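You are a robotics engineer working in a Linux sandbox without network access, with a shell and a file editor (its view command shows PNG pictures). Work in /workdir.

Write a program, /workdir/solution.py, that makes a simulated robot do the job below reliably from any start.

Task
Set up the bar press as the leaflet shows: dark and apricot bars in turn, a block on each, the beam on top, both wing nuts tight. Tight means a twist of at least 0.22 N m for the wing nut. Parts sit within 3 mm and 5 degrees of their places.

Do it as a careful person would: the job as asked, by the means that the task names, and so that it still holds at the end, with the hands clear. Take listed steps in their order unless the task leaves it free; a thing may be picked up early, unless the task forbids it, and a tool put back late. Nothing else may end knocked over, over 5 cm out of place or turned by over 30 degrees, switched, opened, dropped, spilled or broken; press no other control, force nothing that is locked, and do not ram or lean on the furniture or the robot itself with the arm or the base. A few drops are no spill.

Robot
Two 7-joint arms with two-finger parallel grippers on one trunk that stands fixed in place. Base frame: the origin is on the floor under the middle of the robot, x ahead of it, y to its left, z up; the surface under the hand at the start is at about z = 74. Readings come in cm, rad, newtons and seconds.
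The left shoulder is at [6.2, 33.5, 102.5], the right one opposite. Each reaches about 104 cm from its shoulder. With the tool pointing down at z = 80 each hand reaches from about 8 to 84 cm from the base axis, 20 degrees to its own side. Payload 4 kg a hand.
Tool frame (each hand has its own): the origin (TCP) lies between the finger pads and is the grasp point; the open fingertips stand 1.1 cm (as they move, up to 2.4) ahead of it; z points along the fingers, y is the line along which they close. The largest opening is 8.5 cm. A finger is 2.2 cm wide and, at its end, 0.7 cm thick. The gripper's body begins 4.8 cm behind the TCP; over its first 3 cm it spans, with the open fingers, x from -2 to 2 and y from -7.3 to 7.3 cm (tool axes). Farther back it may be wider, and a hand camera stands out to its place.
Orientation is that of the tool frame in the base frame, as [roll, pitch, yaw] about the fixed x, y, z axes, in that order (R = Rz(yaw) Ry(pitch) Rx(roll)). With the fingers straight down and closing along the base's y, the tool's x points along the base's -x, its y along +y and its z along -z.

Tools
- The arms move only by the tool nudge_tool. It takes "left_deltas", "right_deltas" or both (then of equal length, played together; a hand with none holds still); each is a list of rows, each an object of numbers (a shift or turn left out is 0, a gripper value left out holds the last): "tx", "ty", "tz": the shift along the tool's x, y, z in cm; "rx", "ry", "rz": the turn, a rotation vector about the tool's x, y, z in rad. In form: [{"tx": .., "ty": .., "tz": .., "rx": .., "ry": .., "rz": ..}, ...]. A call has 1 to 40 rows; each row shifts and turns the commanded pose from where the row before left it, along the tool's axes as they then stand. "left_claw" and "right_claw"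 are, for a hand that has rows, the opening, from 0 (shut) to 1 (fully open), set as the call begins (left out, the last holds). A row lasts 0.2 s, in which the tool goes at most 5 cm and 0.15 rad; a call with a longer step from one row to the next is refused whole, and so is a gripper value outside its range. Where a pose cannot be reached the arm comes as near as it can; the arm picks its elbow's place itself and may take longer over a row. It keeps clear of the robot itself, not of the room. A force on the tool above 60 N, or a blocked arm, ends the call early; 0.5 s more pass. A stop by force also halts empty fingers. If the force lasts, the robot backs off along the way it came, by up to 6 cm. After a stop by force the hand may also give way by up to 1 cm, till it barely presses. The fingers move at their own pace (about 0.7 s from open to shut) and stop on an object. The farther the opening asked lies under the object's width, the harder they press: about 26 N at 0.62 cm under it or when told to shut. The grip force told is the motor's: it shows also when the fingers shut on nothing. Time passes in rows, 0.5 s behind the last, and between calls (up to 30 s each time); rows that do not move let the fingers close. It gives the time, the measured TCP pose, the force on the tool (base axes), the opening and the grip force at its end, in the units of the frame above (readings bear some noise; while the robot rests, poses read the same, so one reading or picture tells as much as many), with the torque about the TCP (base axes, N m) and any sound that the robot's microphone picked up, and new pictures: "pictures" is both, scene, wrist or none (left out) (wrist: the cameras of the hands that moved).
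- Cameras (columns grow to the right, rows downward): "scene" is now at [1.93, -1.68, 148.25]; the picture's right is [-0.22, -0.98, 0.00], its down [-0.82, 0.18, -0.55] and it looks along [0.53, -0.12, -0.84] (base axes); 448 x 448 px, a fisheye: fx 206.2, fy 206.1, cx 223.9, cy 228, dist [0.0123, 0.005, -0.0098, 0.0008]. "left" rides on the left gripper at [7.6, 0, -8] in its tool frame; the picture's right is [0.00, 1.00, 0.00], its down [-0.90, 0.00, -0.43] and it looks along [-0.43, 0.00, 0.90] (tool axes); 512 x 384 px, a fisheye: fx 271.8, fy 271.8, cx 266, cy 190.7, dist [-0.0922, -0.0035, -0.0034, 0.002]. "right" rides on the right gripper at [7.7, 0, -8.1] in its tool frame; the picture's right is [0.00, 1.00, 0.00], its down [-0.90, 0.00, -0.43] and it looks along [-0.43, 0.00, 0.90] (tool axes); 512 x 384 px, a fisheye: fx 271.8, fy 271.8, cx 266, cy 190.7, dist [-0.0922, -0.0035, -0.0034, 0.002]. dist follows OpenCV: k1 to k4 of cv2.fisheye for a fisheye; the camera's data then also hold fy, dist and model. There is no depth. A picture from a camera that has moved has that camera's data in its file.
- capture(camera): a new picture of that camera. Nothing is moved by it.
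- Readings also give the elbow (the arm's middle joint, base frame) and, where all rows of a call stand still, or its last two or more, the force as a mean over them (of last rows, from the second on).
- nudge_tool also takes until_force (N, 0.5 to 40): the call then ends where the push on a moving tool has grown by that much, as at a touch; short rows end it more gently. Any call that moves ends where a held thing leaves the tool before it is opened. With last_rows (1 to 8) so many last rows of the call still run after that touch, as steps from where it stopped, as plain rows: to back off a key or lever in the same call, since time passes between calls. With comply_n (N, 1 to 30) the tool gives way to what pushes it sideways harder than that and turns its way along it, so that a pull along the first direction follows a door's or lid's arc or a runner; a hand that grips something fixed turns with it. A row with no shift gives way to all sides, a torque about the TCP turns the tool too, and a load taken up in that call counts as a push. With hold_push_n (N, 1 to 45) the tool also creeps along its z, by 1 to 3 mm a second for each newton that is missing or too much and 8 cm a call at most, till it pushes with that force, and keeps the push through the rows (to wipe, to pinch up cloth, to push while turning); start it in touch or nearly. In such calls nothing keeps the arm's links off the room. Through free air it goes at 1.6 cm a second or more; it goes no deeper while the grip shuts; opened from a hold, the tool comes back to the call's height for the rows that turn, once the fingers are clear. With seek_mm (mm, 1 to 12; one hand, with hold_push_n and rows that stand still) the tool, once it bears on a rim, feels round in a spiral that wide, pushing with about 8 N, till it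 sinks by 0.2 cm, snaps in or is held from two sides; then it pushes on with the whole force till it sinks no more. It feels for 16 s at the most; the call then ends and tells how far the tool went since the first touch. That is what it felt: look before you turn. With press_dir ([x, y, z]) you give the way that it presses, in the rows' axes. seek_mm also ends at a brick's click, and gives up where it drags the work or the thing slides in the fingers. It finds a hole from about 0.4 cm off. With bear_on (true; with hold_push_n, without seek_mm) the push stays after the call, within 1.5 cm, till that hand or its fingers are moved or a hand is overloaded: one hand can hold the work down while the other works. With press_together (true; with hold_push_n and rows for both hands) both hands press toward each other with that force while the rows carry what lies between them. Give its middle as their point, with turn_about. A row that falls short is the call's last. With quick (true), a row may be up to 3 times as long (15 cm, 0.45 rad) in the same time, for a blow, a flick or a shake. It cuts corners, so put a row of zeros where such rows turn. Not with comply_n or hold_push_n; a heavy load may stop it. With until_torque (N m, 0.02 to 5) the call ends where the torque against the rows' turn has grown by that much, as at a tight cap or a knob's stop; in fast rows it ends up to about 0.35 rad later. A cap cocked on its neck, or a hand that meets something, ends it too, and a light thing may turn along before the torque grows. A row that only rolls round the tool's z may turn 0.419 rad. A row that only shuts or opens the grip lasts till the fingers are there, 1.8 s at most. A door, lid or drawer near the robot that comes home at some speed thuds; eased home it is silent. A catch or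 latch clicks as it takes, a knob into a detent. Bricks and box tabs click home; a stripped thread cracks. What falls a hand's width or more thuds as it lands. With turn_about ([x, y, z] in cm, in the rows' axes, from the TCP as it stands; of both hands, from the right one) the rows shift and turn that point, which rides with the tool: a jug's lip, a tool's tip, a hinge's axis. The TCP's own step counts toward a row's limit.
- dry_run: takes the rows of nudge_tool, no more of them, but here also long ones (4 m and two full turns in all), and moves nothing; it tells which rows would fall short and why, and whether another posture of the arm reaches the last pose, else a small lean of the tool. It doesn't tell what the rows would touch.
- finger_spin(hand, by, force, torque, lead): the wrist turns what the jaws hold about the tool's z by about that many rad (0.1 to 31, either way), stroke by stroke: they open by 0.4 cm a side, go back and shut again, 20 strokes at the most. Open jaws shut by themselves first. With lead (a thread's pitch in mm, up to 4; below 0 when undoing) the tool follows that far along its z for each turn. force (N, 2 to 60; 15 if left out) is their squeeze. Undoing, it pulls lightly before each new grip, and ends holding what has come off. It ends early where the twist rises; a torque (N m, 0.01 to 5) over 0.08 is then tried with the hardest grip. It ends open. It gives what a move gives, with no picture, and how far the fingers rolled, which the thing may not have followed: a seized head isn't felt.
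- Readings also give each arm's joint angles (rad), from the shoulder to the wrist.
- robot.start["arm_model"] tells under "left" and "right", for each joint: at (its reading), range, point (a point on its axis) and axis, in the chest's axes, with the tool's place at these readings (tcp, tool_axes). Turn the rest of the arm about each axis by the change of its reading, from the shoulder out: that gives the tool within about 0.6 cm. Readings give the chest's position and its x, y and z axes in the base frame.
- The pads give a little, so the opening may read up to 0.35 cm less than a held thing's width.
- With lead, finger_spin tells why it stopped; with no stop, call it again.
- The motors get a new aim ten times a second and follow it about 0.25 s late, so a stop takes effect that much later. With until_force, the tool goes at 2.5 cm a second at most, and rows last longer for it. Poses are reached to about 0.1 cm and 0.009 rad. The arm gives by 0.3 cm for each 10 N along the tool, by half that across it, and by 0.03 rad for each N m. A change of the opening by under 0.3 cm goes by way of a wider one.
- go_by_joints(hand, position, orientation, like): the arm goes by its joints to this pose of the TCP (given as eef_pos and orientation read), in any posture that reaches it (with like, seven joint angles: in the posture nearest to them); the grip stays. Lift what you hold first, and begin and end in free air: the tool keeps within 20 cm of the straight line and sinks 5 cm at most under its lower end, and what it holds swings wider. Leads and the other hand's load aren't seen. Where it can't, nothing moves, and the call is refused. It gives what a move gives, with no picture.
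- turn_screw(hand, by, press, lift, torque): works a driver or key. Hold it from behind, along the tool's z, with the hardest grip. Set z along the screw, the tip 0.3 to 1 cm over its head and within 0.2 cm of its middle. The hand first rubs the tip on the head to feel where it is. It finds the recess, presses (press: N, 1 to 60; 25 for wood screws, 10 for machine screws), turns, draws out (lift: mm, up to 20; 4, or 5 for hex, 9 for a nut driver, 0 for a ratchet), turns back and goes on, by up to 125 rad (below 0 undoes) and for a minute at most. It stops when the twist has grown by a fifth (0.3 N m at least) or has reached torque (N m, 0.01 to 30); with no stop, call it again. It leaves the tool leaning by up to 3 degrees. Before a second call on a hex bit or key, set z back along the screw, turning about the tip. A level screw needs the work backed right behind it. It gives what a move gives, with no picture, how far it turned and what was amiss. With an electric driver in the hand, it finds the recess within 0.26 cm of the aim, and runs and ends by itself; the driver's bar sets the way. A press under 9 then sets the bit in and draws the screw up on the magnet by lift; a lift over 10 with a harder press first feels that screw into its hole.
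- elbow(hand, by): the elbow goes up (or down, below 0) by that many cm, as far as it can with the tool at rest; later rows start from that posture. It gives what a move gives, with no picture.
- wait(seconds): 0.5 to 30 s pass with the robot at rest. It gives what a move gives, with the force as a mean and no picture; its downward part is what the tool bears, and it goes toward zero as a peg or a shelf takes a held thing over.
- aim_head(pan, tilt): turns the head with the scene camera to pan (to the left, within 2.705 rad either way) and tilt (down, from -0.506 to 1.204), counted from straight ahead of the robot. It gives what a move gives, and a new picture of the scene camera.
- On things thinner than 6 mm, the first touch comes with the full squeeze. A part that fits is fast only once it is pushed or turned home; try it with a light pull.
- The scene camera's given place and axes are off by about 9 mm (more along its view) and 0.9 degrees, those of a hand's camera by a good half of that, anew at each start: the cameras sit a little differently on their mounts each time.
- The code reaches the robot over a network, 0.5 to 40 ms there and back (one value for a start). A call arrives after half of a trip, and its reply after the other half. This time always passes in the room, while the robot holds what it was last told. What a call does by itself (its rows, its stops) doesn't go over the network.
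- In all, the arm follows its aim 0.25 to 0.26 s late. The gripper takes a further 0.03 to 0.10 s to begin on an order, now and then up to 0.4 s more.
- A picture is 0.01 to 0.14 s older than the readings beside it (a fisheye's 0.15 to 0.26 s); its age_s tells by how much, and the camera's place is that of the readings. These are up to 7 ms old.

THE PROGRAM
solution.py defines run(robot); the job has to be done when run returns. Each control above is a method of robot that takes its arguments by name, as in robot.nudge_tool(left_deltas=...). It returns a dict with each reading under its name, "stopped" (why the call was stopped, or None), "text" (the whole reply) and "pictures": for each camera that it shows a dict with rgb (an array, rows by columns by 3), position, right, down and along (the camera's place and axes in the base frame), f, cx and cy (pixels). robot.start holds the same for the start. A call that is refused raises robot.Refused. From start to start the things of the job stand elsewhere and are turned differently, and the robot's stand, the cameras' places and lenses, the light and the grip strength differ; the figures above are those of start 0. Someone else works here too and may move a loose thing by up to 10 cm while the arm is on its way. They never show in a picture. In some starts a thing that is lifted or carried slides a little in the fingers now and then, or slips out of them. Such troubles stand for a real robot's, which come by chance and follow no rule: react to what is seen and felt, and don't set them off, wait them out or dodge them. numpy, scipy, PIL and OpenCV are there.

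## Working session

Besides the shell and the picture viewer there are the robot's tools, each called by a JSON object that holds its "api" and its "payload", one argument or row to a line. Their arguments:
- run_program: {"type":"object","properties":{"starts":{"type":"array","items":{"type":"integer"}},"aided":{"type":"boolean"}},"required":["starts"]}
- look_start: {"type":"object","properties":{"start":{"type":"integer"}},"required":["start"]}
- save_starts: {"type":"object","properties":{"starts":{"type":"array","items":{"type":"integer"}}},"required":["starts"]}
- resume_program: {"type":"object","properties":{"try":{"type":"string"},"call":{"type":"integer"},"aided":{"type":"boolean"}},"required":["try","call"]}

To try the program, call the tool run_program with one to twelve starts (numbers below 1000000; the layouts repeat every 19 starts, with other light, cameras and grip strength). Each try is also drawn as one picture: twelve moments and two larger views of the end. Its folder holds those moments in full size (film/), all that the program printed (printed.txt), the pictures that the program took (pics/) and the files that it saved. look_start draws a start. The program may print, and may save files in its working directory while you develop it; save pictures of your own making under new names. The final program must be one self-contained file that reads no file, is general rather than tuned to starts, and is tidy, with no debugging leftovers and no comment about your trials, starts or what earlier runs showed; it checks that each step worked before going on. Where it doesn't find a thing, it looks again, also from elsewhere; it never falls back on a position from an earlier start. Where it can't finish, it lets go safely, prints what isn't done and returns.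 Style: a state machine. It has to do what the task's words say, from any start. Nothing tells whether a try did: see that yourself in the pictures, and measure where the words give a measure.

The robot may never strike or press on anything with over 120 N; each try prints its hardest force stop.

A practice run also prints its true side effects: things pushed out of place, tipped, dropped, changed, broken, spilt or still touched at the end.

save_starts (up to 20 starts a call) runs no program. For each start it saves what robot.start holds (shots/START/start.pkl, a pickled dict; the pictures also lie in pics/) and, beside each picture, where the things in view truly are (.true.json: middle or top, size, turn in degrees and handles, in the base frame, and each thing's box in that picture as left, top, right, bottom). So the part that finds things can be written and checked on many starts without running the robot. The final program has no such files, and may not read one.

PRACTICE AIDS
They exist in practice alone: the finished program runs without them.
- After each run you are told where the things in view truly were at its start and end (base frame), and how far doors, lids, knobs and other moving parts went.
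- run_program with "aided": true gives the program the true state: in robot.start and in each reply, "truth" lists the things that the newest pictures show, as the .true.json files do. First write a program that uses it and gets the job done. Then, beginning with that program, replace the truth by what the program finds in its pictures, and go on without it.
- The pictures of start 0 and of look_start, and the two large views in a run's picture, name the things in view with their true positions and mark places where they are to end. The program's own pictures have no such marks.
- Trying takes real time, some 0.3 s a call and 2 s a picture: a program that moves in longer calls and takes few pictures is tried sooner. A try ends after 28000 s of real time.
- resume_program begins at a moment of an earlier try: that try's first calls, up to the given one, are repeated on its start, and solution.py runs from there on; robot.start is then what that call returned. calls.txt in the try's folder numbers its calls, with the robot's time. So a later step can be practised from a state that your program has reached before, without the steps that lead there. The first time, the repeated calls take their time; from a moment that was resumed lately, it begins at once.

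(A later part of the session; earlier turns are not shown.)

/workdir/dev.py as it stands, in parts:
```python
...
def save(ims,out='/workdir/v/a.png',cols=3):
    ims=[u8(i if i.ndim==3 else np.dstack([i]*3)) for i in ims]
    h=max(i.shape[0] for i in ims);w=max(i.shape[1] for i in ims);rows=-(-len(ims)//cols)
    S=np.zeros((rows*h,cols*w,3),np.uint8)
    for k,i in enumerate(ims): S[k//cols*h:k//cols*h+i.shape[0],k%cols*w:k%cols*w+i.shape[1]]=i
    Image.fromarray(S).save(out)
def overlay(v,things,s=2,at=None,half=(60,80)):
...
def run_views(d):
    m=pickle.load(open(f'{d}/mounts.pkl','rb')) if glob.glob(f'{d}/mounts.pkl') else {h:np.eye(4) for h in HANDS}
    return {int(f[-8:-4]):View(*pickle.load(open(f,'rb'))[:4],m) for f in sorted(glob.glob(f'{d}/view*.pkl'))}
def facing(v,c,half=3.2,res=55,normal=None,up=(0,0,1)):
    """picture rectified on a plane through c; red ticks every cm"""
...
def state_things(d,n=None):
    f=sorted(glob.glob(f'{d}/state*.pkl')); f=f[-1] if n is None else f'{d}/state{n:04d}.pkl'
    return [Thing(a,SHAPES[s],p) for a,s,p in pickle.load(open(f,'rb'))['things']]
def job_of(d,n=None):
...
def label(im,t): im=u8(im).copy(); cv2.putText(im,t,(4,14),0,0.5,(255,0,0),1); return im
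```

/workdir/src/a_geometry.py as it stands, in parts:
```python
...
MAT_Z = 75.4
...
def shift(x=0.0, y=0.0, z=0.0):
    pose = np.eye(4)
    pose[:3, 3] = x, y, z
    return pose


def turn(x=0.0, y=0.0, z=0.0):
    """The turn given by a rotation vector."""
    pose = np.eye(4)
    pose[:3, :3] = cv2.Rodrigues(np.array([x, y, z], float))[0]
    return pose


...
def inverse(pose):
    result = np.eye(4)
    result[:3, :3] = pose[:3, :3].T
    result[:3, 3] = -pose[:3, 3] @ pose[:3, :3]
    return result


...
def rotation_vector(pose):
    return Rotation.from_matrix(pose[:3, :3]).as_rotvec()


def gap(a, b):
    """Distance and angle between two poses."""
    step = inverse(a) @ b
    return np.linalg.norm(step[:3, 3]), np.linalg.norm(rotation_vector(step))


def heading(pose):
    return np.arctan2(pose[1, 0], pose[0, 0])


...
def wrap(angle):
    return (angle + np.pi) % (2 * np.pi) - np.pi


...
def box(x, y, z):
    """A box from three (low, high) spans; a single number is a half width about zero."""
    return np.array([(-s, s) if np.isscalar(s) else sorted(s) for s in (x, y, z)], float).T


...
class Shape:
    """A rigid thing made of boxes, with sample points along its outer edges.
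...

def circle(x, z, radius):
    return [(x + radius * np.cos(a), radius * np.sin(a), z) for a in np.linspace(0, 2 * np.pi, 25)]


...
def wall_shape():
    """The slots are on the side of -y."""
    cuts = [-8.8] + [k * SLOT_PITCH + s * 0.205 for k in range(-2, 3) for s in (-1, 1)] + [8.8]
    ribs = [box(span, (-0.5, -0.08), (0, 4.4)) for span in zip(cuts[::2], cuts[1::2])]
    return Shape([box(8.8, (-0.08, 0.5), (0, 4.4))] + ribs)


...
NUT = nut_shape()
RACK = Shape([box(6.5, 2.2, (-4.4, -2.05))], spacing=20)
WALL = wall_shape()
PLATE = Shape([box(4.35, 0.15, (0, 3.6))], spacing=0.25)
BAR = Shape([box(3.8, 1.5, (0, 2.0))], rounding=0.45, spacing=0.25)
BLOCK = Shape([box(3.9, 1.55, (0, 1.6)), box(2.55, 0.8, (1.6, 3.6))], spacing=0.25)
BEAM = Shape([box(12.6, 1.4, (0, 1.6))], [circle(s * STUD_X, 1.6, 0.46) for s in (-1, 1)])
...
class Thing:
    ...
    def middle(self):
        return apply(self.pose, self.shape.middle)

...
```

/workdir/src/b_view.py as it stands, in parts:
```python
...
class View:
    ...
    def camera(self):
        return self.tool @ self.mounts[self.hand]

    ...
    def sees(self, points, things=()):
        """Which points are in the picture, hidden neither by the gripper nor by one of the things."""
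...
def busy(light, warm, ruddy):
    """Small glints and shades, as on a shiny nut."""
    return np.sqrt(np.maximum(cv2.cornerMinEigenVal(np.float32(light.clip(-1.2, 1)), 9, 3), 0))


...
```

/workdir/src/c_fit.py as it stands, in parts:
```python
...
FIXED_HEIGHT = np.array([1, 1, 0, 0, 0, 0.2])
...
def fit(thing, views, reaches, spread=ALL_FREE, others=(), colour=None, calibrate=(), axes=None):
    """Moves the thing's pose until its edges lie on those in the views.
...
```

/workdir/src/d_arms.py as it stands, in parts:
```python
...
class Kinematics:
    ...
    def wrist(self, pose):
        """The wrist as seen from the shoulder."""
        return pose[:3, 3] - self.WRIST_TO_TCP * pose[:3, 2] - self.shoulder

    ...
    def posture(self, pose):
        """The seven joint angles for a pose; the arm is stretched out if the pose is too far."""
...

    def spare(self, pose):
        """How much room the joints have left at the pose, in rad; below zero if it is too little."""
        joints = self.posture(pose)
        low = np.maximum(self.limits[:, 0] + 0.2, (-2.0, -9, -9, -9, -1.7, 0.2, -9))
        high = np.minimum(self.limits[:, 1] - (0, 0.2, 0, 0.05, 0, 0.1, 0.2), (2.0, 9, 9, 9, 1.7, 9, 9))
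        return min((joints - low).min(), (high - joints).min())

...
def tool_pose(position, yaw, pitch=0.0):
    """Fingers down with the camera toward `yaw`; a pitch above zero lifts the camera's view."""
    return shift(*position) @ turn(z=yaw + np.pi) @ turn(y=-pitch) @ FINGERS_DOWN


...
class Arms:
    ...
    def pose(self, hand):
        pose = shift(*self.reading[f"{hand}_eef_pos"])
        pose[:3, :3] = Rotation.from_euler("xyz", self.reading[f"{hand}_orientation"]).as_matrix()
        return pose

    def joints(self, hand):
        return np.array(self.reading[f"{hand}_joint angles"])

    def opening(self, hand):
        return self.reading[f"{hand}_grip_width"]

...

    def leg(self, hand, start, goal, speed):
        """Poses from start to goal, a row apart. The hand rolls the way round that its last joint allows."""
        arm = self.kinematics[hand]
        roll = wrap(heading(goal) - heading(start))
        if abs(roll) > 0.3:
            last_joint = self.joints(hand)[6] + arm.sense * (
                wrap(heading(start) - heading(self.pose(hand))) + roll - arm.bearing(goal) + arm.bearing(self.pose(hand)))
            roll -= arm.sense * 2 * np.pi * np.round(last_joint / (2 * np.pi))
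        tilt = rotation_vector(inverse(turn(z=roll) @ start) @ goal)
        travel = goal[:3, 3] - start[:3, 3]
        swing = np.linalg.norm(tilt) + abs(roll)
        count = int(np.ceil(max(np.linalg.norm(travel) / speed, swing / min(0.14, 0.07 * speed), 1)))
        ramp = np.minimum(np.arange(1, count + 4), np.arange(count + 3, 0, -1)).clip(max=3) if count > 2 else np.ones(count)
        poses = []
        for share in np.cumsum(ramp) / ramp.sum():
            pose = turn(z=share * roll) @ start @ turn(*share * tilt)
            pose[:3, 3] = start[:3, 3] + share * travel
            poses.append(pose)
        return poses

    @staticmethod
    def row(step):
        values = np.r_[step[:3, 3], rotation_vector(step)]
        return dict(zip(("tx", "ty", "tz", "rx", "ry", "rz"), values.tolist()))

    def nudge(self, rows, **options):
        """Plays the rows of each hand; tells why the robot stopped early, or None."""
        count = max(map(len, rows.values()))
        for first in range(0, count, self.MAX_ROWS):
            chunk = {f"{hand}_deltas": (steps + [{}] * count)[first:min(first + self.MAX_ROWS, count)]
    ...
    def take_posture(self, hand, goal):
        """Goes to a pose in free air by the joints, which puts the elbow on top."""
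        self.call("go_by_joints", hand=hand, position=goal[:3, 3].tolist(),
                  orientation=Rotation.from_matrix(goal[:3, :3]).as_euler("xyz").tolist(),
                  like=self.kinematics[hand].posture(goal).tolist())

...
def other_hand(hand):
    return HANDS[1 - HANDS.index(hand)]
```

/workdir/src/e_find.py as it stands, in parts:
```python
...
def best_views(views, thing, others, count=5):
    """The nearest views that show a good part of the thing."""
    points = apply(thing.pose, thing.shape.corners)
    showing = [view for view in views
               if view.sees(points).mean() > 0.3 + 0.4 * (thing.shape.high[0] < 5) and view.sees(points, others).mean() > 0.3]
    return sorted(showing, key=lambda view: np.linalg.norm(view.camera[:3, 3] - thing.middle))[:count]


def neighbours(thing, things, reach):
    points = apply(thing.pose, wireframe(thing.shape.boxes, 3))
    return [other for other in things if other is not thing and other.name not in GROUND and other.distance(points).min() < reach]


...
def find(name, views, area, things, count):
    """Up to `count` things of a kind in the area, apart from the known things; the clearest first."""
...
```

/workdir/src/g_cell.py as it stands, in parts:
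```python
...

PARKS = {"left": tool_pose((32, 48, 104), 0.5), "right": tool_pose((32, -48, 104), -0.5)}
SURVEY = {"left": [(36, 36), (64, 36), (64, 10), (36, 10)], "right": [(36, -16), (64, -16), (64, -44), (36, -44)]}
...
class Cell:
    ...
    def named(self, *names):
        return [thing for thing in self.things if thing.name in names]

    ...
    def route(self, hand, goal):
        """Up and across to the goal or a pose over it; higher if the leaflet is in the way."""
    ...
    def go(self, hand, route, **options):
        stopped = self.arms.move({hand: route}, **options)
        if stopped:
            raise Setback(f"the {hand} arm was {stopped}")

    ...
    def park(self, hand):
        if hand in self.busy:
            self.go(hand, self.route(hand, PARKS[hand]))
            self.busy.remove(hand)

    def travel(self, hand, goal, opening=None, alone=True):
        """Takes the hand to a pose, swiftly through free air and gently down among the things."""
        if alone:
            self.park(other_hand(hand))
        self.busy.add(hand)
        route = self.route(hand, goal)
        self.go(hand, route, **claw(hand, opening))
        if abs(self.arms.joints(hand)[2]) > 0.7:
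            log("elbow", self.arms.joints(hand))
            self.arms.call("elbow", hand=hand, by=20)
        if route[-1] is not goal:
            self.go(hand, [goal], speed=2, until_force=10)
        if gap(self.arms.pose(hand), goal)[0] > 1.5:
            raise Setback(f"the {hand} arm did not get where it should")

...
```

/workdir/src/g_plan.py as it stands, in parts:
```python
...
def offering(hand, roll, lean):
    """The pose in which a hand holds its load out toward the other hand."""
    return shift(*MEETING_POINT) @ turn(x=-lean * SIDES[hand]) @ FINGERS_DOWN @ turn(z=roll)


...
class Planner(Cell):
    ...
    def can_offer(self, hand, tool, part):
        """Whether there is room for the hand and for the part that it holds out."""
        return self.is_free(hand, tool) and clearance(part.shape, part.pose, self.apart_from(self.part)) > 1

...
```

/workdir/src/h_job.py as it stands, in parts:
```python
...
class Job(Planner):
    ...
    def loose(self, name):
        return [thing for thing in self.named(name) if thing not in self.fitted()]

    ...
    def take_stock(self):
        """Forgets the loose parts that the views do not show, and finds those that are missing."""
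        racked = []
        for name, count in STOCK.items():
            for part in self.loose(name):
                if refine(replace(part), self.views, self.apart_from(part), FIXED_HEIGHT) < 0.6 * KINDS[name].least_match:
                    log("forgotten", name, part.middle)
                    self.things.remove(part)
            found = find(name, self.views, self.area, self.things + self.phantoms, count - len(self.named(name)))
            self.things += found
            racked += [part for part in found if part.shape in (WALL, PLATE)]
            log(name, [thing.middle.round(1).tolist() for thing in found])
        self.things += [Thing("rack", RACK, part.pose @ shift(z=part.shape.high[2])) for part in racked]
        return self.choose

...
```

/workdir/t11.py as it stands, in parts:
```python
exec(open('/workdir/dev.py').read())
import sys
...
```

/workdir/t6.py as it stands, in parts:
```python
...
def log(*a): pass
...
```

```bash
cd /workdir; cat > t12.py <<'E'
exec(open('/workdir/dev.py').read())
job=job_of('runs/030_start21',149); A=job.arms
hand='left'; K=A.kinematics[hand]
print(A.joints(hand), K.posture(A.pose(hand)), K.limits.T)
load=job.loads[hand]
offers = [offering(hand, roll, lean) for lean in (0.8, 0.4) for roll in (0, np.pi, np.pi / 2, -np.pi / 2)]
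for o in offers: print(K.posture(o), K.spare(o), job.can_offer(hand,o,replace(load,pose=o@load.pose)))
g=max(offers, key=lambda tool: job.can_offer(hand, tool, replace(load, pose=tool @ load.pose)))
r=job.route(hand,g); print(len(r))
for p in A.leg(hand,A.pose(hand),r[-1],4.5): print(p[:3,3],p[:3,2],K.posture(p),K.wrist(p))
E
OMP_NUM_THREADS=1 python t12.py
```

```text
[ 0.26 -0.02  0.78  1.9   0.02  1.26  0.02] [-0.52  0.    0.    1.88  0.    1.26  0.02] [[-3.05 -2.2  -3.05  0.03 -3.05 -2.04 -3.05]
 [ 3.05  2.2   3.05  2.53  3.05  2.04  3.05]]
[ 0.29  0.41  0.    2.01 -1.15  0.85 -2.57] 0.28005203970217174 True
[ 0.29  0.41  0.    2.01 -1.15  0.85  0.57] 0.473241497752507 True
[ 0.29  0.41  0.    2.01 -1.15  0.85 -1.  ] 0.473241497752507 True
[ 0.29  0.41  0.    2.01 -1.15  0.85  2.14] 0.473241497752507 True
[ 0.53  0.37  0.    1.78 -0.47  0.84  2.9 ] -0.05000797720645567 False
[ 0.53  0.37  0.    1.78 -0.47  0.84 -0.24] 0.6410812072575023 True
[ 0.53  0.37  0.    1.78 -0.47  0.84 -1.81] 0.6410812072575023 True
[ 0.53  0.37  0.    1.78 -0.47  0.84  1.33] 0.6410812072575023 True
1
[ 32.19  47.53 103.93] [-0.    0.01 -1.  ] [-0.5   0.    0.    1.88  0.01  1.26  0.03] [26.27 14.25 32.45]
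[ 32.39  46.56 103.77] [-0.01  0.02 -1.  ] [-0.45 -0.01  0.    1.9   0.03  1.25  0.05] [26.64 12.81 32.28]
[ 32.69  45.11 103.52] [-0.01  0.05 -1.  ] [-0.37 -0.02  0.    1.91  0.05  1.24  0.08] [27.06 10.61 32.01]
[ 32.99  43.65 103.28] [-0.01  0.07 -1.  ] [-0.3  -0.03  0.    1.93  0.08  1.22  0.11] [27.31  8.39 31.72]
[ 33.29  42.2  103.04] [-0.   0.1 -1. ] [-0.22 -0.03  0.    1.95  0.1   1.21  0.13] [27.4   6.17 31.41]
[ 33.59  40.74 102.8 ] [ 0.01  0.12 -0.99] [-0.14 -0.04  0.    1.97  0.13  1.19  0.15] [27.33  3.97 31.08]
[ 33.89  39.29 102.55] [ 0.03  0.14 -0.99] [-0.07 -0.05  0.    1.99  0.15  1.17  0.17] [27.1   1.84 30.74]
[ 34.19  37.83 102.31] [ 0.05  0.16 -0.99] [ 0.01 -0.06  0.    2.01  0.18  1.15  0.2 ] [26.71 -0.22 30.38]
[ 34.49  36.38 102.07] [ 0.07  0.18 -0.98] [ 0.08 -0.07  0.    2.03  0.21  1.13  0.22] [26.19 -2.16 30.  ]
[ 34.79  34.92 101.83] [ 0.1   0.19 -0.98] [ 0.15 -0.07  0.    2.05  0.23  1.1   0.24] [25.54 -3.98 29.6 ]
[ 35.09  33.47 101.58] [ 0.14  0.2  -0.97] [ 0.22 -0.08  0.    2.07  0.26  1.07  0.27] [24.8  -5.64 29.19]
[ 35.39  32.01 101.34] [ 0.17  0.2  -0.96] [ 0.29 -0.08  0.    2.09  0.28  1.04  0.3 ] [23.98 -7.13 28.76]
[ 35.69  30.56 101.1 ] [ 0.21  0.19 -0.96] [ 0.35 -0.09  0.    2.11  0.31  1.01  0.33] [23.1  -8.44 28.31]
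[ 35.99  29.1  100.85] [ 0.25  0.18 -0.95] [ 0.41 -0.09  0.    2.13  0.33  0.97  0.36] [22.21 -9.56 27.84]
[ 36.29  27.65 100.61] [ 0.29  0.17 -0.94] [ 0.46 -0.1   0.    2.15  0.35  0.92  0.4 ] [ 21.32 -10.48  27.35]
[ 36.59  26.19 100.37] [ 0.33  0.14 -0.93] [ 0.5  -0.1   0.    2.17  0.38  0.88  0.44] [ 20.46 -11.21  26.85]
[ 36.89  24.74 100.13] [ 0.36  0.11 -0.93] [ 0.54 -0.1   0.    2.19  0.39  0.83  0.49] [ 19.67 -11.73  26.33]
[37.2  23.28 99.88] [ 0.39  0.08 -0.92] [ 0.57 -0.11  0.    2.21  0.41  0.77  0.55] [ 18.98 -12.06  25.8 ]
[37.5  21.83 99.64] [ 0.42  0.03 -0.91] [ 0.59 -0.11  0.    2.24  0.42  0.71  0.63] [ 18.42 -12.22  25.25]
[37.8  20.37 99.4 ] [ 0.44 -0.01 -0.9 ] [ 0.6  -0.11  0.    2.26  0.41  0.64  0.71] [ 18.   -12.21  24.68]
[38.1  18.92 99.16] [ 0.46 -0.06 -0.88] [ 0.6  -0.1   0.    2.28  0.4   0.56  0.82] [ 17.77 -12.06  24.09]
[38.4  17.46 98.91] [ 0.47 -0.12 -0.87] [ 0.59 -0.1   0.    2.3   0.35  0.49  0.96] [ 17.74 -11.79  23.49]
[38.7  16.01 98.67] [ 0.48 -0.18 -0.86] [ 0.57 -0.09  0.    2.31  0.27  0.41  1.14] [ 17.93 -11.43  22.88]
[39.   14.55 98.43] [ 0.47 -0.24 -0.85] [ 0.54 -0.07  0.    2.32  0.11  0.34  1.4 ] [ 18.36 -11.01  22.24]
[39.3  13.1  98.18] [ 0.46 -0.3  -0.84] [ 0.51 -0.05  0.    2.33 -0.14  0.28  1.77] [ 19.04 -10.56  21.6 ]
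[39.6  11.64 97.94] [ 0.44 -0.36 -0.82] [ 0.47 -0.02  0.    2.33 -0.49  0.27  2.23] [ 19.97 -10.11  20.93]
[39.9  10.19 97.7 ] [ 0.41 -0.42 -0.81] [ 0.43  0.02  0.    2.32 -0.82  0.3   2.67] [21.16 -9.69 20.26]
[40.2   8.73 97.46] [ 0.37 -0.48 -0.79] [ 0.39  0.06  0.    2.31 -1.04  0.36  3.01] [22.61 -9.35 19.56]
[40.5   7.28 97.21] [ 0.33 -0.54 -0.78] [ 0.36  0.11  0.    2.28 -1.16  0.43 -3.04] [24.31 -9.12 18.86]
[40.8   5.82 96.97] [ 0.28 -0.58 -0.76] [ 0.33  0.16  0.    2.25 -1.21  0.52 -2.88] [26.25 -9.04 18.14]
[41.1   4.37 96.73] [ 0.22 -0.63 -0.75] [ 0.31  0.22  0.    2.2  -1.23  0.6  -2.77] [28.41 -9.13 17.4 ]
[41.4   2.91 96.49] [ 0.15 -0.67 -0.73] [ 0.3   0.28  0.    2.15 -1.21  0.69 -2.68] [30.77 -9.42 16.65]
[41.7   1.46 96.24] [ 0.08 -0.7  -0.71] [ 0.29  0.34  0.    2.08 -1.19  0.77 -2.62] [33.31 -9.96 15.89]
[41.9   0.49 96.08] [ 0.03 -0.71 -0.7 ] [ 0.29  0.39  0.    2.03 -1.16  0.83 -2.59] [ 35.09 -10.46  15.38]
[42.  0. 96.] [ 0.   -0.72 -0.7 ] [ 0.29  0.41  0.    2.01 -1.15  0.85 -2.57] [ 36.   -10.75  15.12]
```

```bash
cd /workdir; grep -h elbow runs/028_start*/log.txt runs/030_start24/log.txt | cut -c1-100 | head -30; cat > t13.py <<'E'
exec(open('/workdir/dev.py').read())
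import sys
for d in sorted(glob.glob('runs/028_start*')):
    V=run_views(d); st=sorted(glob.glob(d+'/state*.pkl')); T=state_things(d,int(st[0][-8:-4]))
    for nm in ('wall','plate'):
        P=[t for t in T if t.name==nm]; c=np.mean([t.middle for t in P],0)
        ks=[(k,round(float(np.linalg.norm(v.camera[:3,3]-c)),1)) for k,v in V.items() if v.sees(c[None]).all() and np.linalg.norm(v.camera[:3,3]-c)<33]
        print(d,nm,c,[round(heading(t.pose),2) for t in P],ks)
E
OMP_NUM_THREADS=1 python t13.py
```

```text
[278s #127] elbow [ 1.3   0.44  0.91  1.61 -0.36  1.27 -0.33]
[280s #128] elbow [ 0.98  0.36  0.42  1.6  -0.16  1.22 -0.53]
[331s #155] elbow [ 1.17  0.4   0.7   1.59 -0.28  1.24 -0.41]
[332s #156] elbow [ 1.05  0.38  0.53  1.59 -0.2   1.23 -0.49]
[381s #180] elbow [ 1.24  0.43  0.83  1.6  -0.33  1.26 -0.36]
[382s #181] elbow [ 1.18  0.4   0.72  1.59 -0.28  1.25 -0.4 ]
[432s #205] elbow [ 1.37  0.49  1.04  1.59 -0.43  1.32 -0.27]
[434s #206] elbow [ 0.94  0.36  0.36  1.58 -0.13  1.23 -0.56]
[1044s #624] elbow [ 0.56  1.11 -0.73  0.57  0.64  1.58  2.21]
[1046s #625] elbow [ 0.7   1.04 -0.07  0.59  0.06  1.52  2.4 ]
[46s #21] elbow [ 0.4   0.59 -0.71  1.55  0.66  1.23  1.23]
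[47s #22] elbow [ 0.56  0.52 -0.42  1.56  0.5   1.15  1.36]
[1018s #630] elbow [ 1.5   0.45  0.77  2.04 -0.42  0.82  2.25]
[1019s #631] elbow [ 1.43  0.43  0.67  2.03 -0.36  0.8   2.19]
[1038s #645] elbow [ 1.06  0.63  0.81  1.6  -0.49  1.12  1.96]
[1041s #646] elbow [ 0.65  0.54  0.13  1.58 -0.08  1.02  1.6 ]
[46s #21] elbow [ 0.52  0.67 -0.71  1.41  0.69  1.29  1.27]
[47s #22] elbow [ 0.68  0.6  -0.4   1.41  0.5   1.21  1.4 ]
[672s #409] elbow [ 0.24  0.86 -0.78  1.23  0.59  1.28  2.14]
[674s #410] elbow [ 0.55  0.73 -0.12  1.25  0.09  1.17  2.48]
[752s #465] elbow [ 1.41  0.93  0.75  1.02 -0.58  1.38 -1.42]
[754s #466] elbow [ 1.4   0.92  0.73  1.02 -0.57  1.38 -1.42]
[47s #21] elbow [ 0.58  0.6  -0.77  1.54  0.69  1.25  1.21]
[49s #22] elbow [ 1.04  0.48 -0.02  1.57  0.28  1.09  1.54]
[60s #28] elbow [ 1.13  0.55  0.74  1.56 -0.58  1.23 -1.31]
[61s #29] elbow [ 0.86  0.48  0.31  1.55 -0.36  1.13 -1.5 ]
[578s #351] elbow [-0.3   0.72 -0.73  1.85  0.64  0.82  1.49]
[580s #352] elbow [-0.06  0.61 -0.33  1.86  0.29  0.71  1.8 ]
[1036s #637] elbow [ 0.53  0.96 -1.03  1.15  0.8   1.42  1.7 ]
[1038s #638] elbow [ 0.93  0.75 -0.05  1.18  0.04  1.21  2.17]
runs/028_start11 wall [68.88 26.62 78.1 ] [np.float64(1.58), np.float64(1.58)] [(23, 32.6), (42, 29.8), (45, 31.4), (48, 17.3), (59, 31.1), (62, 29.9), (65, 17.3), (116, 32.7), (141, 32.6), (194, 32.8), (219, 32.7)]
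runs/028_start11 plate [52.89 23.94 77.6 ] [np.float64(1.58), np.float64(1.58), np.float64(1.58), np.float64(1.58), np.float64(1.58)] [(45, 30.1), (48, 23.2), (62, 31.1), (65, 26.2)]
runs/028_start13 wall [63.8  26.05 78.1 ] [np.float64(1.57), np.float64(1.57)] [(42, 31.9), (45, 30.2), (48, 17.5), (74, 30.2), (77, 31.3), (80, 17.7), (105, 25.6), (111, 24.1), (135, 23.5), (138, 24.3), (162, 24.1), (165, 29.7), (168, 19.9), (191, 24.5), (194, 31.6), (197, 22.8), (205, 25.1), (224, 26.4), (264, 24.4), (375, 24.9), (416, 29.0), (629, 28.5)]
runs/028_start13 plate [47.79 23.46 77.6 ] [np.float64(1.57), np.float64(1.58), np.float64(1.57), np.float64(1.57), np.float64(1.57)] [(45, 31.4), (48, 26.5), (77, 30.1), (80, 23.6), (105, 25.2), (108, 25.3), (111, 16.9), (132, 25.4), (135, 22.4), (138, 16.2), (146, 29.6), (162, 28.0), (165, 23.9), (168, 18.5), (191, 26.7), (194, 24.3), (197, 18.6), (205, 30.4), (221, 27.1), (224, 22.7), (227, 16.1), (264, 28.0), (294, 30.6), (321, 32.7), (375, 28.6), (416, 32.0), (629, 23.4), (688, 28.4)]
runs/028_start15 wall [53.79 20.98 78.1 ] [np.float64(1.57), np.float64(1.57)] [(43, 30.2), (46, 31.3), (49, 17.3), (73, 31.4), (76, 30.0), (79, 17.3), (102, 29.6), (105, 21.2), (108, 19.0), (134, 25.9), (166, 23.8), (191, 32.2), (194, 22.4), (197, 20.6), (205, 26.8), (229, 24.0), (232, 29.7), (235, 21.2), (272, 23.8), (393, 26.1), (425, 29.2), (650, 24.0), (711, 30.1)]
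runs/028_start15 plate [37.78 18.46 77.6 ] [np.float64(1.57), np.float64(1.57), np.float64(1.57), np.float64(1.58), np.float64(1.57)] [(34, 30.7), (46, 29.9), (49, 23.2), (76, 31.1), (79, 26.3), (102, 22.3), (105, 24.2), (108, 15.8), (116, 31.3), (131, 26.6), (134, 21.9), (137, 16.8), (145, 29.2), (163, 24.7), (166, 21.8), (169, 15.5), (191, 23.3), (194, 23.0), (197, 14.1), (205, 22.4), (229, 28.1), (232, 24.1), (235, 19.0), (272, 28.0), (302, 30.0), (393, 29.8), (425, 32.3), (633, 31.4), (711, 26.9)]
runs/028_start17 wall [53.56 27.18 78.1 ] [np.float64(1.58), np.float64(1.58)] [(43, 30.0), (46, 30.9), (49, 17.2), (76, 30.9), (79, 29.7), (82, 17.2), (109, 31.7), (112, 22.3), (115, 21.1), (123, 32.7), (139, 27.0), (142, 20.5), (145, 16.4), (153, 30.3), (171, 25.6), (197, 29.2), (200, 20.5), (203, 18.1), (211, 26.5), (257, 23.8)]
runs/028_start17 plate [38.44 24.43 77.6 ] [np.float64(1.58), np.float64(1.58), np.float64(1.58), np.float64(1.58)] [(46, 29.3), (49, 22.7), (79, 30.7), (82, 25.8), (109, 23.3), (112, 22.8), (115, 15.1), (139, 21.7), (142, 26.0), (145, 15.9), (153, 24.8), (168, 26.8), (171, 21.7), (174, 16.6), (197, 22.3), (200, 24.0), (203, 14.2), (211, 22.1), (254, 25.0), (257, 22.1), (260, 14.5), (297, 27.2), (326, 29.5), (352, 32.0), (395, 29.0), (401, 28.6), (407, 28.6), (413, 29.1), (419, 28.8), (425, 28.7), (431, 28.6), (437, 28.6)]
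runs/028_start2 wall [63.79 36.05 78.1 ] [np.float64(1.57), np.float64(1.57)] [(42, 30.5), (45, 29.0), (48, 16.1), (75, 28.8), (78, 30.1), (81, 16.3), (107, 23.3), (110, 30.8), (113, 20.7), (141, 22.8), (144, 28.6), (147, 18.9), (155, 26.8), (171, 24.3), (177, 23.0), (201, 25.9), (207, 24.5), (215, 24.3), (230, 27.7), (236, 27.5), (271, 25.6), (299, 31.2), (393, 25.9), (632, 24.5), (691, 28.6)]
runs/028_start2 plate [47.78 33.51 77.6 ] [np.float64(1.57), np.float64(1.57), np.float64(1.58), np.float64(1.57), np.float64(1.57)] [(45, 30.3), (48, 25.5), (78, 28.8), (81, 22.5), (107, 25.3), (110, 23.1), (113, 16.1), (121, 32.3), (141, 27.0), (144, 22.6), (147, 17.1), (155, 29.7), (171, 23.9), (174, 24.0), (177, 15.7), (201, 23.2), (204, 25.4), (207, 15.0), (215, 26.4), (230, 22.8), (233, 27.2), (236, 16.2), (271, 28.5), (333, 32.1), (393, 29.1), (423, 31.0)]
runs/028_start5 wall [50.2  26.17 78.1 ] [np.float64(1.54), np.float64(1.54)] [(44, 29.1), (47, 30.6), (50, 16.3), (79, 30.3), (82, 29.1), (85, 16.3), (113, 32.4), (116, 23.2), (119, 21.6), (145, 27.6), (148, 21.9), (151, 17.1), (159, 30.6), (178, 30.0), (181, 22.3), (184, 19.1), (210, 24.6), (221, 27.3), (239, 26.3), (392, 24.4), (702, 24.5)]
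runs/028_start5 plate [34.13 24.08 77.6 ] [np.float64(1.54), np.float64(1.54), np.float64(1.54), np.float64(1.54), np.float64(1.55)] [(24, 29.1), (47, 29.1), (50, 22.8), (82, 30.2), (85, 25.9), (113, 24.0), (116, 24.2), (119, 15.9), (127, 26.6), (145, 22.7), (148, 27.2), (151, 17.1), (159, 23.8), (178, 23.3), (181, 25.3), (184, 16.1), (207, 25.5), (210, 23.0), (213, 15.3), (221, 21.4), (236, 31.7), (239, 22.7), (242, 16.3), (277, 26.1), (303, 28.5), (332, 30.4), (392, 26.8), (421, 29.2), (451, 31.5), (642, 23.5), (702, 26.0)]
```

```bash
cd /workdir; cat > t14.py <<'E'
exec(open('/workdir/dev.py').read())
d='runs/028_start15'; V=run_views(d); st=sorted(glob.glob(d+'/state*.pkl')); T=state_things(d,int(st[0][-8:-4]))
cw=np.mean([t.middle for t in T if t.name=='wall'],0); cp=np.mean([t.middle for t in T if t.name=='plate'],0)
ims=[]
for k,c in ((108,cw),(166,cw),(235,cw),(235,cp),(272,cp),(711,cp)):
    ims.append(label(facing(V[k],np.array([*c[:2],76.5]),half=11,res=24),str(k)+str(V[k].camera[:3,3]-c)))
save(ims,cols=3)
E
OMP_NUM_THREADS=1 python t14.py
```

```text
(no output)
```

View /workdir/v/a.png

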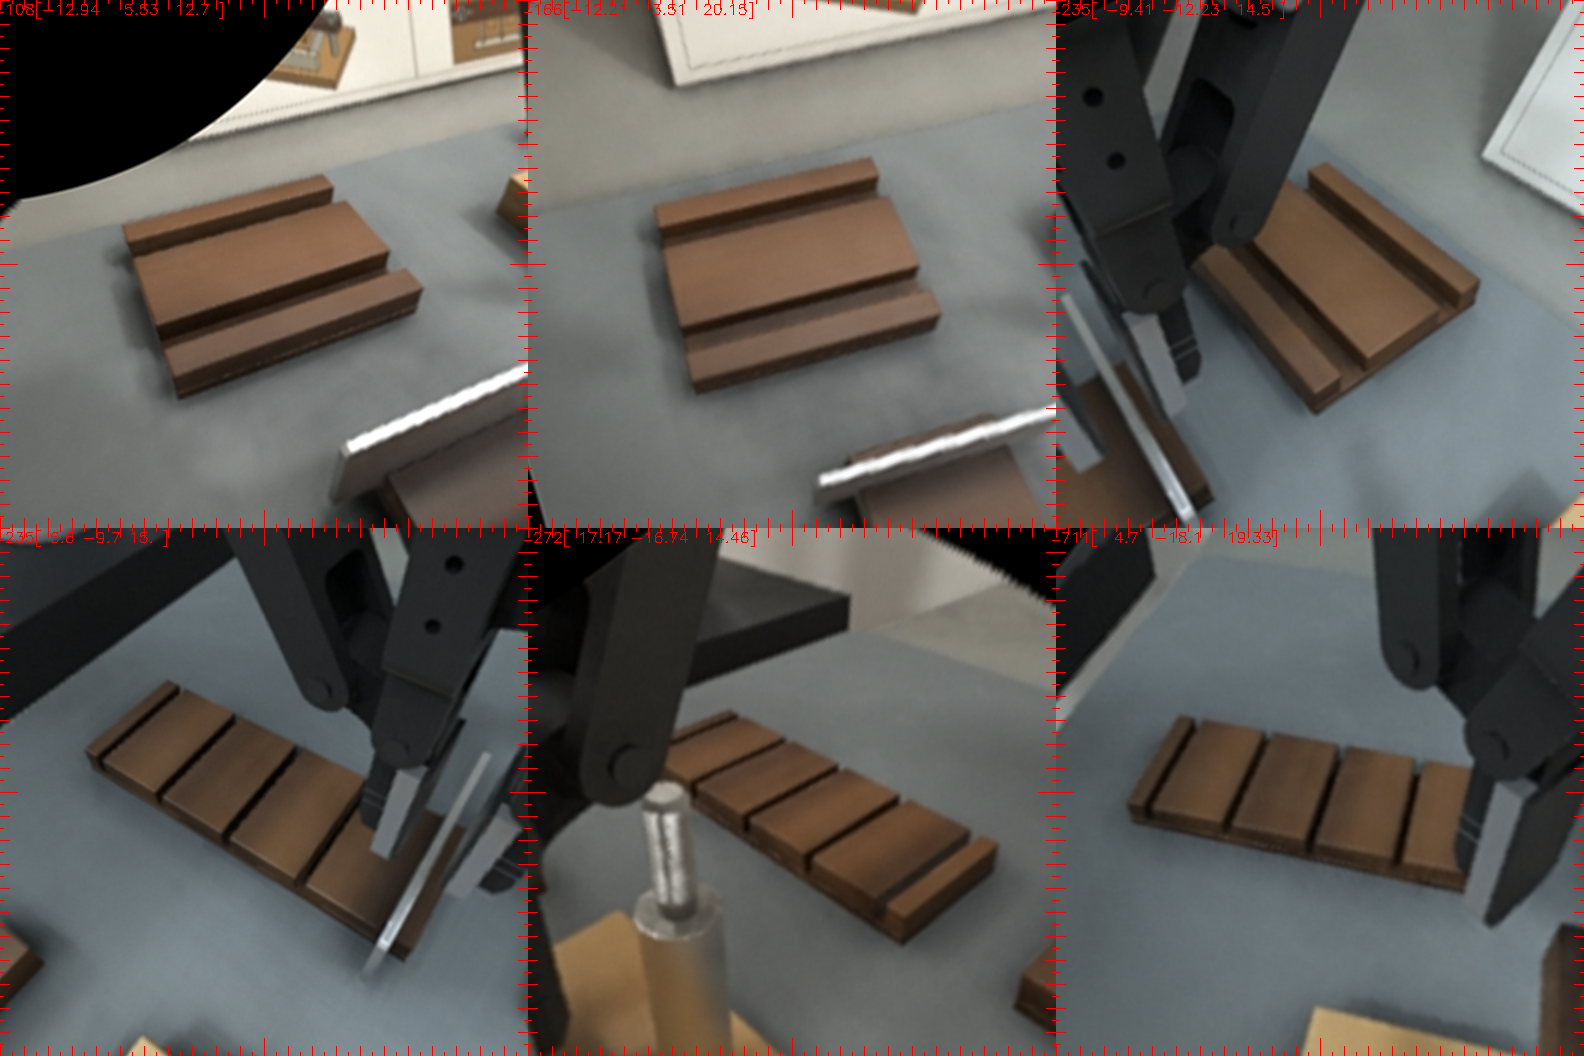

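```bash
cd /workdir; cat > t14.py <<'E'
exec(open('/workdir/dev.py').read())
d='runs/028_start15'; V=run_views(d); st=sorted(glob.glob(d+'/state*.pkl')); T=state_things(d,int(st[0][-8:-4]))
def rack(L,n,pitch,g,rail,floor,top):
    c=(np.arange(n)-(n-1)/2)*pitch; W=c[-1]+g+rail
    cuts=[-W]+[x+s*g for x in c for s in (-1,1)]+[W]
    return Shape([box(L,W,(0,floor))]+[box(L,sp,(floor,top)) for sp in zip(cuts[::2],cuts[1::2])],spacing=0.3)
ims=[]
for nm,n,pitch,ks,p0 in (('wall',2,4.8,(108,134,166,194,197,235,272),[4.4,0.6,1.0,0.5,1.6]),('plate',5,3.4,(272,302,393,425,711,633),[2.6,0.22,0.7,0.4,1.4])):
    P=[t for t in T if t.name==nm]; c=np.mean([t.middle for t in P],0); pose=shift(*c[:2],MAT_Z)@turn(z=heading(P[0].pose))
    views=[V[k] for k in ks]
    def sc(p):
        t=Thing('r',rack(p[0],n,pitch,*p[1:]),pose.copy()); return fit(t,views,(4,2,2),FIXED_HEIGHT*0.1),t
    p=np.array(p0); best,bt=sc(p)
    for step in (0.4,0.2,0.1,0.1,0.05):
        for i in range(5):
            for s in (-1,1):
                q=p.copy(); q[i]+=s*step
                if q[i]<0.1: continue
                v,t=sc(q)
                if v>best: best,p,bt=v,q,t
    print(nm,p,best,(inverse(pose)@bt.pose)[:3,3])
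    ims+=[overlay(v,[bt],3,at=c-(0,0,1.5),half=(70,85)) for v in views[:6:2]]
save(ims,cols=3)
E
OMP_NUM_THREADS=1 python t14.py
```

```text
wall [4.95 0.55 1.15 0.55 1.6 ] 0.9386203150461706 [ 0.02 -0.08  0.  ]
plate [2.8  0.22 0.75 0.7  1.4 ] 0.9261168384879725 [-0.01 -0.28  0.  ]
```

View /workdir/v/a.png

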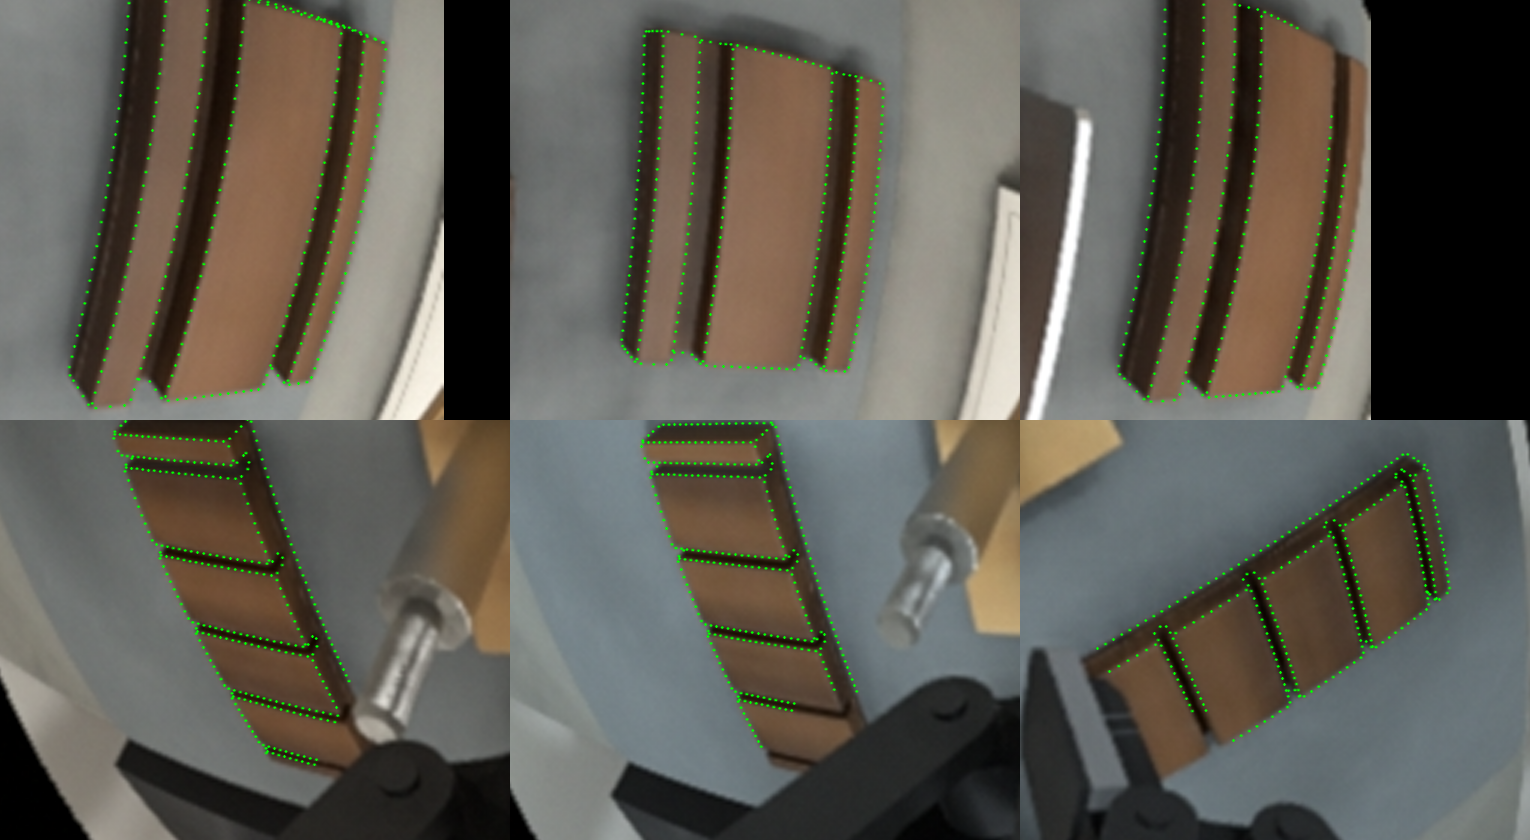

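```bash
cd /workdir; cp -r src /tmp/src_bak4; python - <<'E'
import re
def sub(f,a,b):
    s=open(f).read(); assert s.count(a)==1,(f,a,s.count(a)); open(f,'w').write(s.replace(a,b))
f='src/d_arms.py'
s=open(f).read()
i=s.index('    def leg(self'); j=s.index('    @staticmethod\n    def row')
s=s[:i]+'''    def leg(self, hand, start, goal, speed):
        """Poses along a straight line, a row apart. A wide turn is made the way that the joints allow."""
        arm, swing = self.kinematics[hand], rotation_vector(inverse(start) @ goal)
        first, last = arm.posture(start), arm.posture(goal)
        first[6] = self.joints(hand)[6] + wrap(first[6] - self.joints(hand)[6])

        def pose_at(share):
            pose = arm.attitude(first + share * (last - first)) if np.linalg.norm(swing) > 0.3 else start @ turn(*share * swing)
            pose[:3, 3] = start[:3, 3] + share * (goal - start)[:3, 3]
            return pose

        distance, angle = 20 * np.max([gap(pose_at(k / 20), pose_at((k + 1) / 20)) for k in range(20)], axis=0)
        count = int(np.ceil(max(distance / speed, angle / min(0.14, 0.07 * speed), 1)))
        pace = np.minimum(np.arange(1, count + 4), np.arange(count + 3, 0, -1)).clip(max=3) if count > 2 else np.ones(count)
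        return [pose_at(share) for share in np.cumsum(pace) / pace.sum()]

'''+s[j:]
open(f,'w').write(s)
sub(f,'''    def spare(self, pose):''','''    def attitude(self, joints):
        """How the tool is turned in such a posture."""
        bearing, _, _, _, twist, _, roll = self.sense * joints
        return turn(z=bearing) @ turn(y=joints[1] + joints[3]) @ turn(z=-twist) @ turn(y=joints[5]) @ turn(z=np.pi - roll)

    def spare(self, pose):''')
sub(f,'''    def opening(self, hand):''','''    def elbow_swing(self, hand):
        """How far the upper arm is rolled from the posture with the elbow on top."""
        return abs(self.joints(hand)[2])

    def opening(self, hand):''')
f='src/g_cell.py'
sub(f,'tool_pose((32, 48, 104), 0.5), "right": tool_pose((32, -48, 104), -0.5)','tool_pose((37, 48, 93), 0.5), "right": tool_pose((37, -48, 93), -0.5)')
sub(f,'''            self.go(hand, self.route(hand, PARKS[hand]))
''','''            self.go(hand, self.route(hand, PARKS[hand]))
            if self.arms.elbow_swing(hand) > 1.3:
                log("untwist", self.arms.joints(hand))
                self.go(hand, [shift(z=12) @ PARKS[hand]])
                self.arms.take_posture(hand, shift(z=12) @ PARKS[hand])
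''')
sub(f,'''            self.park(other_hand(hand))
        self.busy.add(hand)
''','''            self.park(other_hand(hand))
        if self.arms.elbow_swing(hand) > 1.3:
            self.park(hand)
        self.busy.add(hand)
''')
sub(f,'if abs(self.arms.joints(hand)[2]) > 0.7:','if self.arms.elbow_swing(hand) > 0.7:')
f='src/a_geometry.py'
sub(f,'''RACK = Shape([box(6.5, 2.2, (-4.4, -2.05))], spacing=20)
WALL = wall_shape()
PLATE = Shape([box(4.35, 0.15, (0, 3.6))], spacing=0.25)
''','''WALL = wall_shape()
PLATE = Shape([box(4.35, 0.15, (0, 3.6))], spacing=0.25)
RACKS = {WALL: Rack((-2.4, 2.4), 0.55, 5.0, 4.1, 0.5, 1.6), PLATE: Rack(3.4 * np.arange(-2, 3), 0.22, 2.8, 7.8, 0.4, 1.4)}
''')
sub(f,'''def circle(x, z, radius):''','''class Rack(Shape):
    """A block with slits along x in which parts stand. Its sizes in x and y are half sizes."""

    def __init__(self, slits, slit_width, length, width, floor, top):
        self.slits = slits
        cuts = [-width] + [y + side * slit_width for y in slits for side in (-1, 1)] + [width]
        ribs = [box(length, span, (floor, top)) for span in zip(cuts[::2], cuts[1::2])]
        super().__init__([box(length, width, (0, floor))] + ribs)


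def circle(x, z, radius):''')
f='src/e_find.py'
s=open(f).read()+'''

def find_rack(part, views, things):
    """The rack in which the part stands, in a list that is empty if there is none."""
    shape, spot = RACKS[part.shape], shift(*part.pose[:2, 3], MAT_Z) @ turn(z=heading(part.pose))
    guesses = [Thing("rack", shape, spot @ shift(y=-slit)) for slit in shape.slits]
    others = neighbours(part, things, 20) + [part]
    matches = [fit(guess, best_views(views, part, others), (4, 2, 2), FIXED_HEIGHT * 0.2, others) for guess in guesses]
    log("rack", part.name, np.array(matches))
    return [guesses[np.argmax(matches)]] if max(matches) > 0.45 else []
'''
open(f,'w').write(s)
f='src/h_job.py'
sub(f,'''        racked = []
''','')
sub(f,'''            found = find(name, self.views, self.area, self.things + self.phantoms, count - len(self.named(name)))
            self.things += found
            racked += [part for part in found if part.shape in (WALL, PLATE)]
            log(name, [thing.middle.round(1).tolist() for thing in found])
        self.things += [Thing("rack", RACK, part.pose @ shift(z=part.shape.high[2])) for part in racked]
''','''            self.things += find(name, self.views, self.area, self.things + self.phantoms, count - len(self.named(name)))
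            log(name, [thing.middle.round(1).tolist() for thing in self.loose(name)])
        self.things = [thing for thing in self.things if thing.name != "rack" or not self.is_emptied(thing)]
''')
E
grep -n '"rack"\|RACK' src/*.py dev*.py t6.py t10.py
```

```text
src/a_geometry.py:204:RACKS = {WALL: Rack((-2.4, 2.4), 0.55, 5.0, 4.1, 0.5, 1.6), PLATE: Rack(3.4 * np.arange(-2, 3), 0.22, 2.8, 7.8, 0.4, 1.4)}
src/e_find.py:132:            if thing.name == name or thing.name not in (*GROUND, "rack") and name not in GROUND:
src/e_find.py:148:    shape, spot = RACKS[part.shape], shift(*part.pose[:2, 3], MAT_Z) @ turn(z=heading(part.pose))
src/e_find.py:149:    guesses = [Thing("rack", shape, spot @ shift(y=-slit)) for slit in shape.slits]
src/e_find.py:152:    log("rack", part.name, np.array(matches))
src/e_locate.py:88:    solid = [other for other in things if other.name not in ("rack", *threaded)]
src/h_job.py:93:        self.things = [thing for thing in self.things if thing.name != "rack" or not self.is_emptied(thing)]
dev.py:36:    sh={k:v.shape for k,v in KINDS.items()}; sh['rack']=RACK; sh['table']=TABLE.shape; sh['shoulder bar']=SHOULDER_BAR.shape
dev.py:50:SHAPES = dict(BASE=BASE, WALL=WALL, PLATE=PLATE, BAR=BAR, BLOCK=BLOCK, BEAM=BEAM, NUT=NUT, MAT=MAT, TRAY=TRAY, LEAFLET=LEAFLET, RACK=RACK, TABLE=TABLE.shape, SB=SHOULDER_BAR.shape)
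devrun.py:26:SHAPES = dict(BASE=BASE, WALL=WALL, PLATE=PLATE, BAR=BAR, BLOCK=BLOCK, BEAM=BEAM, NUT=NUT, MAT=MAT, TRAY=TRAY, LEAFLET=LEAFLET, RACK=RACK, TABLE=TABLE.shape, SB=SHOULDER_BAR.shape)
```

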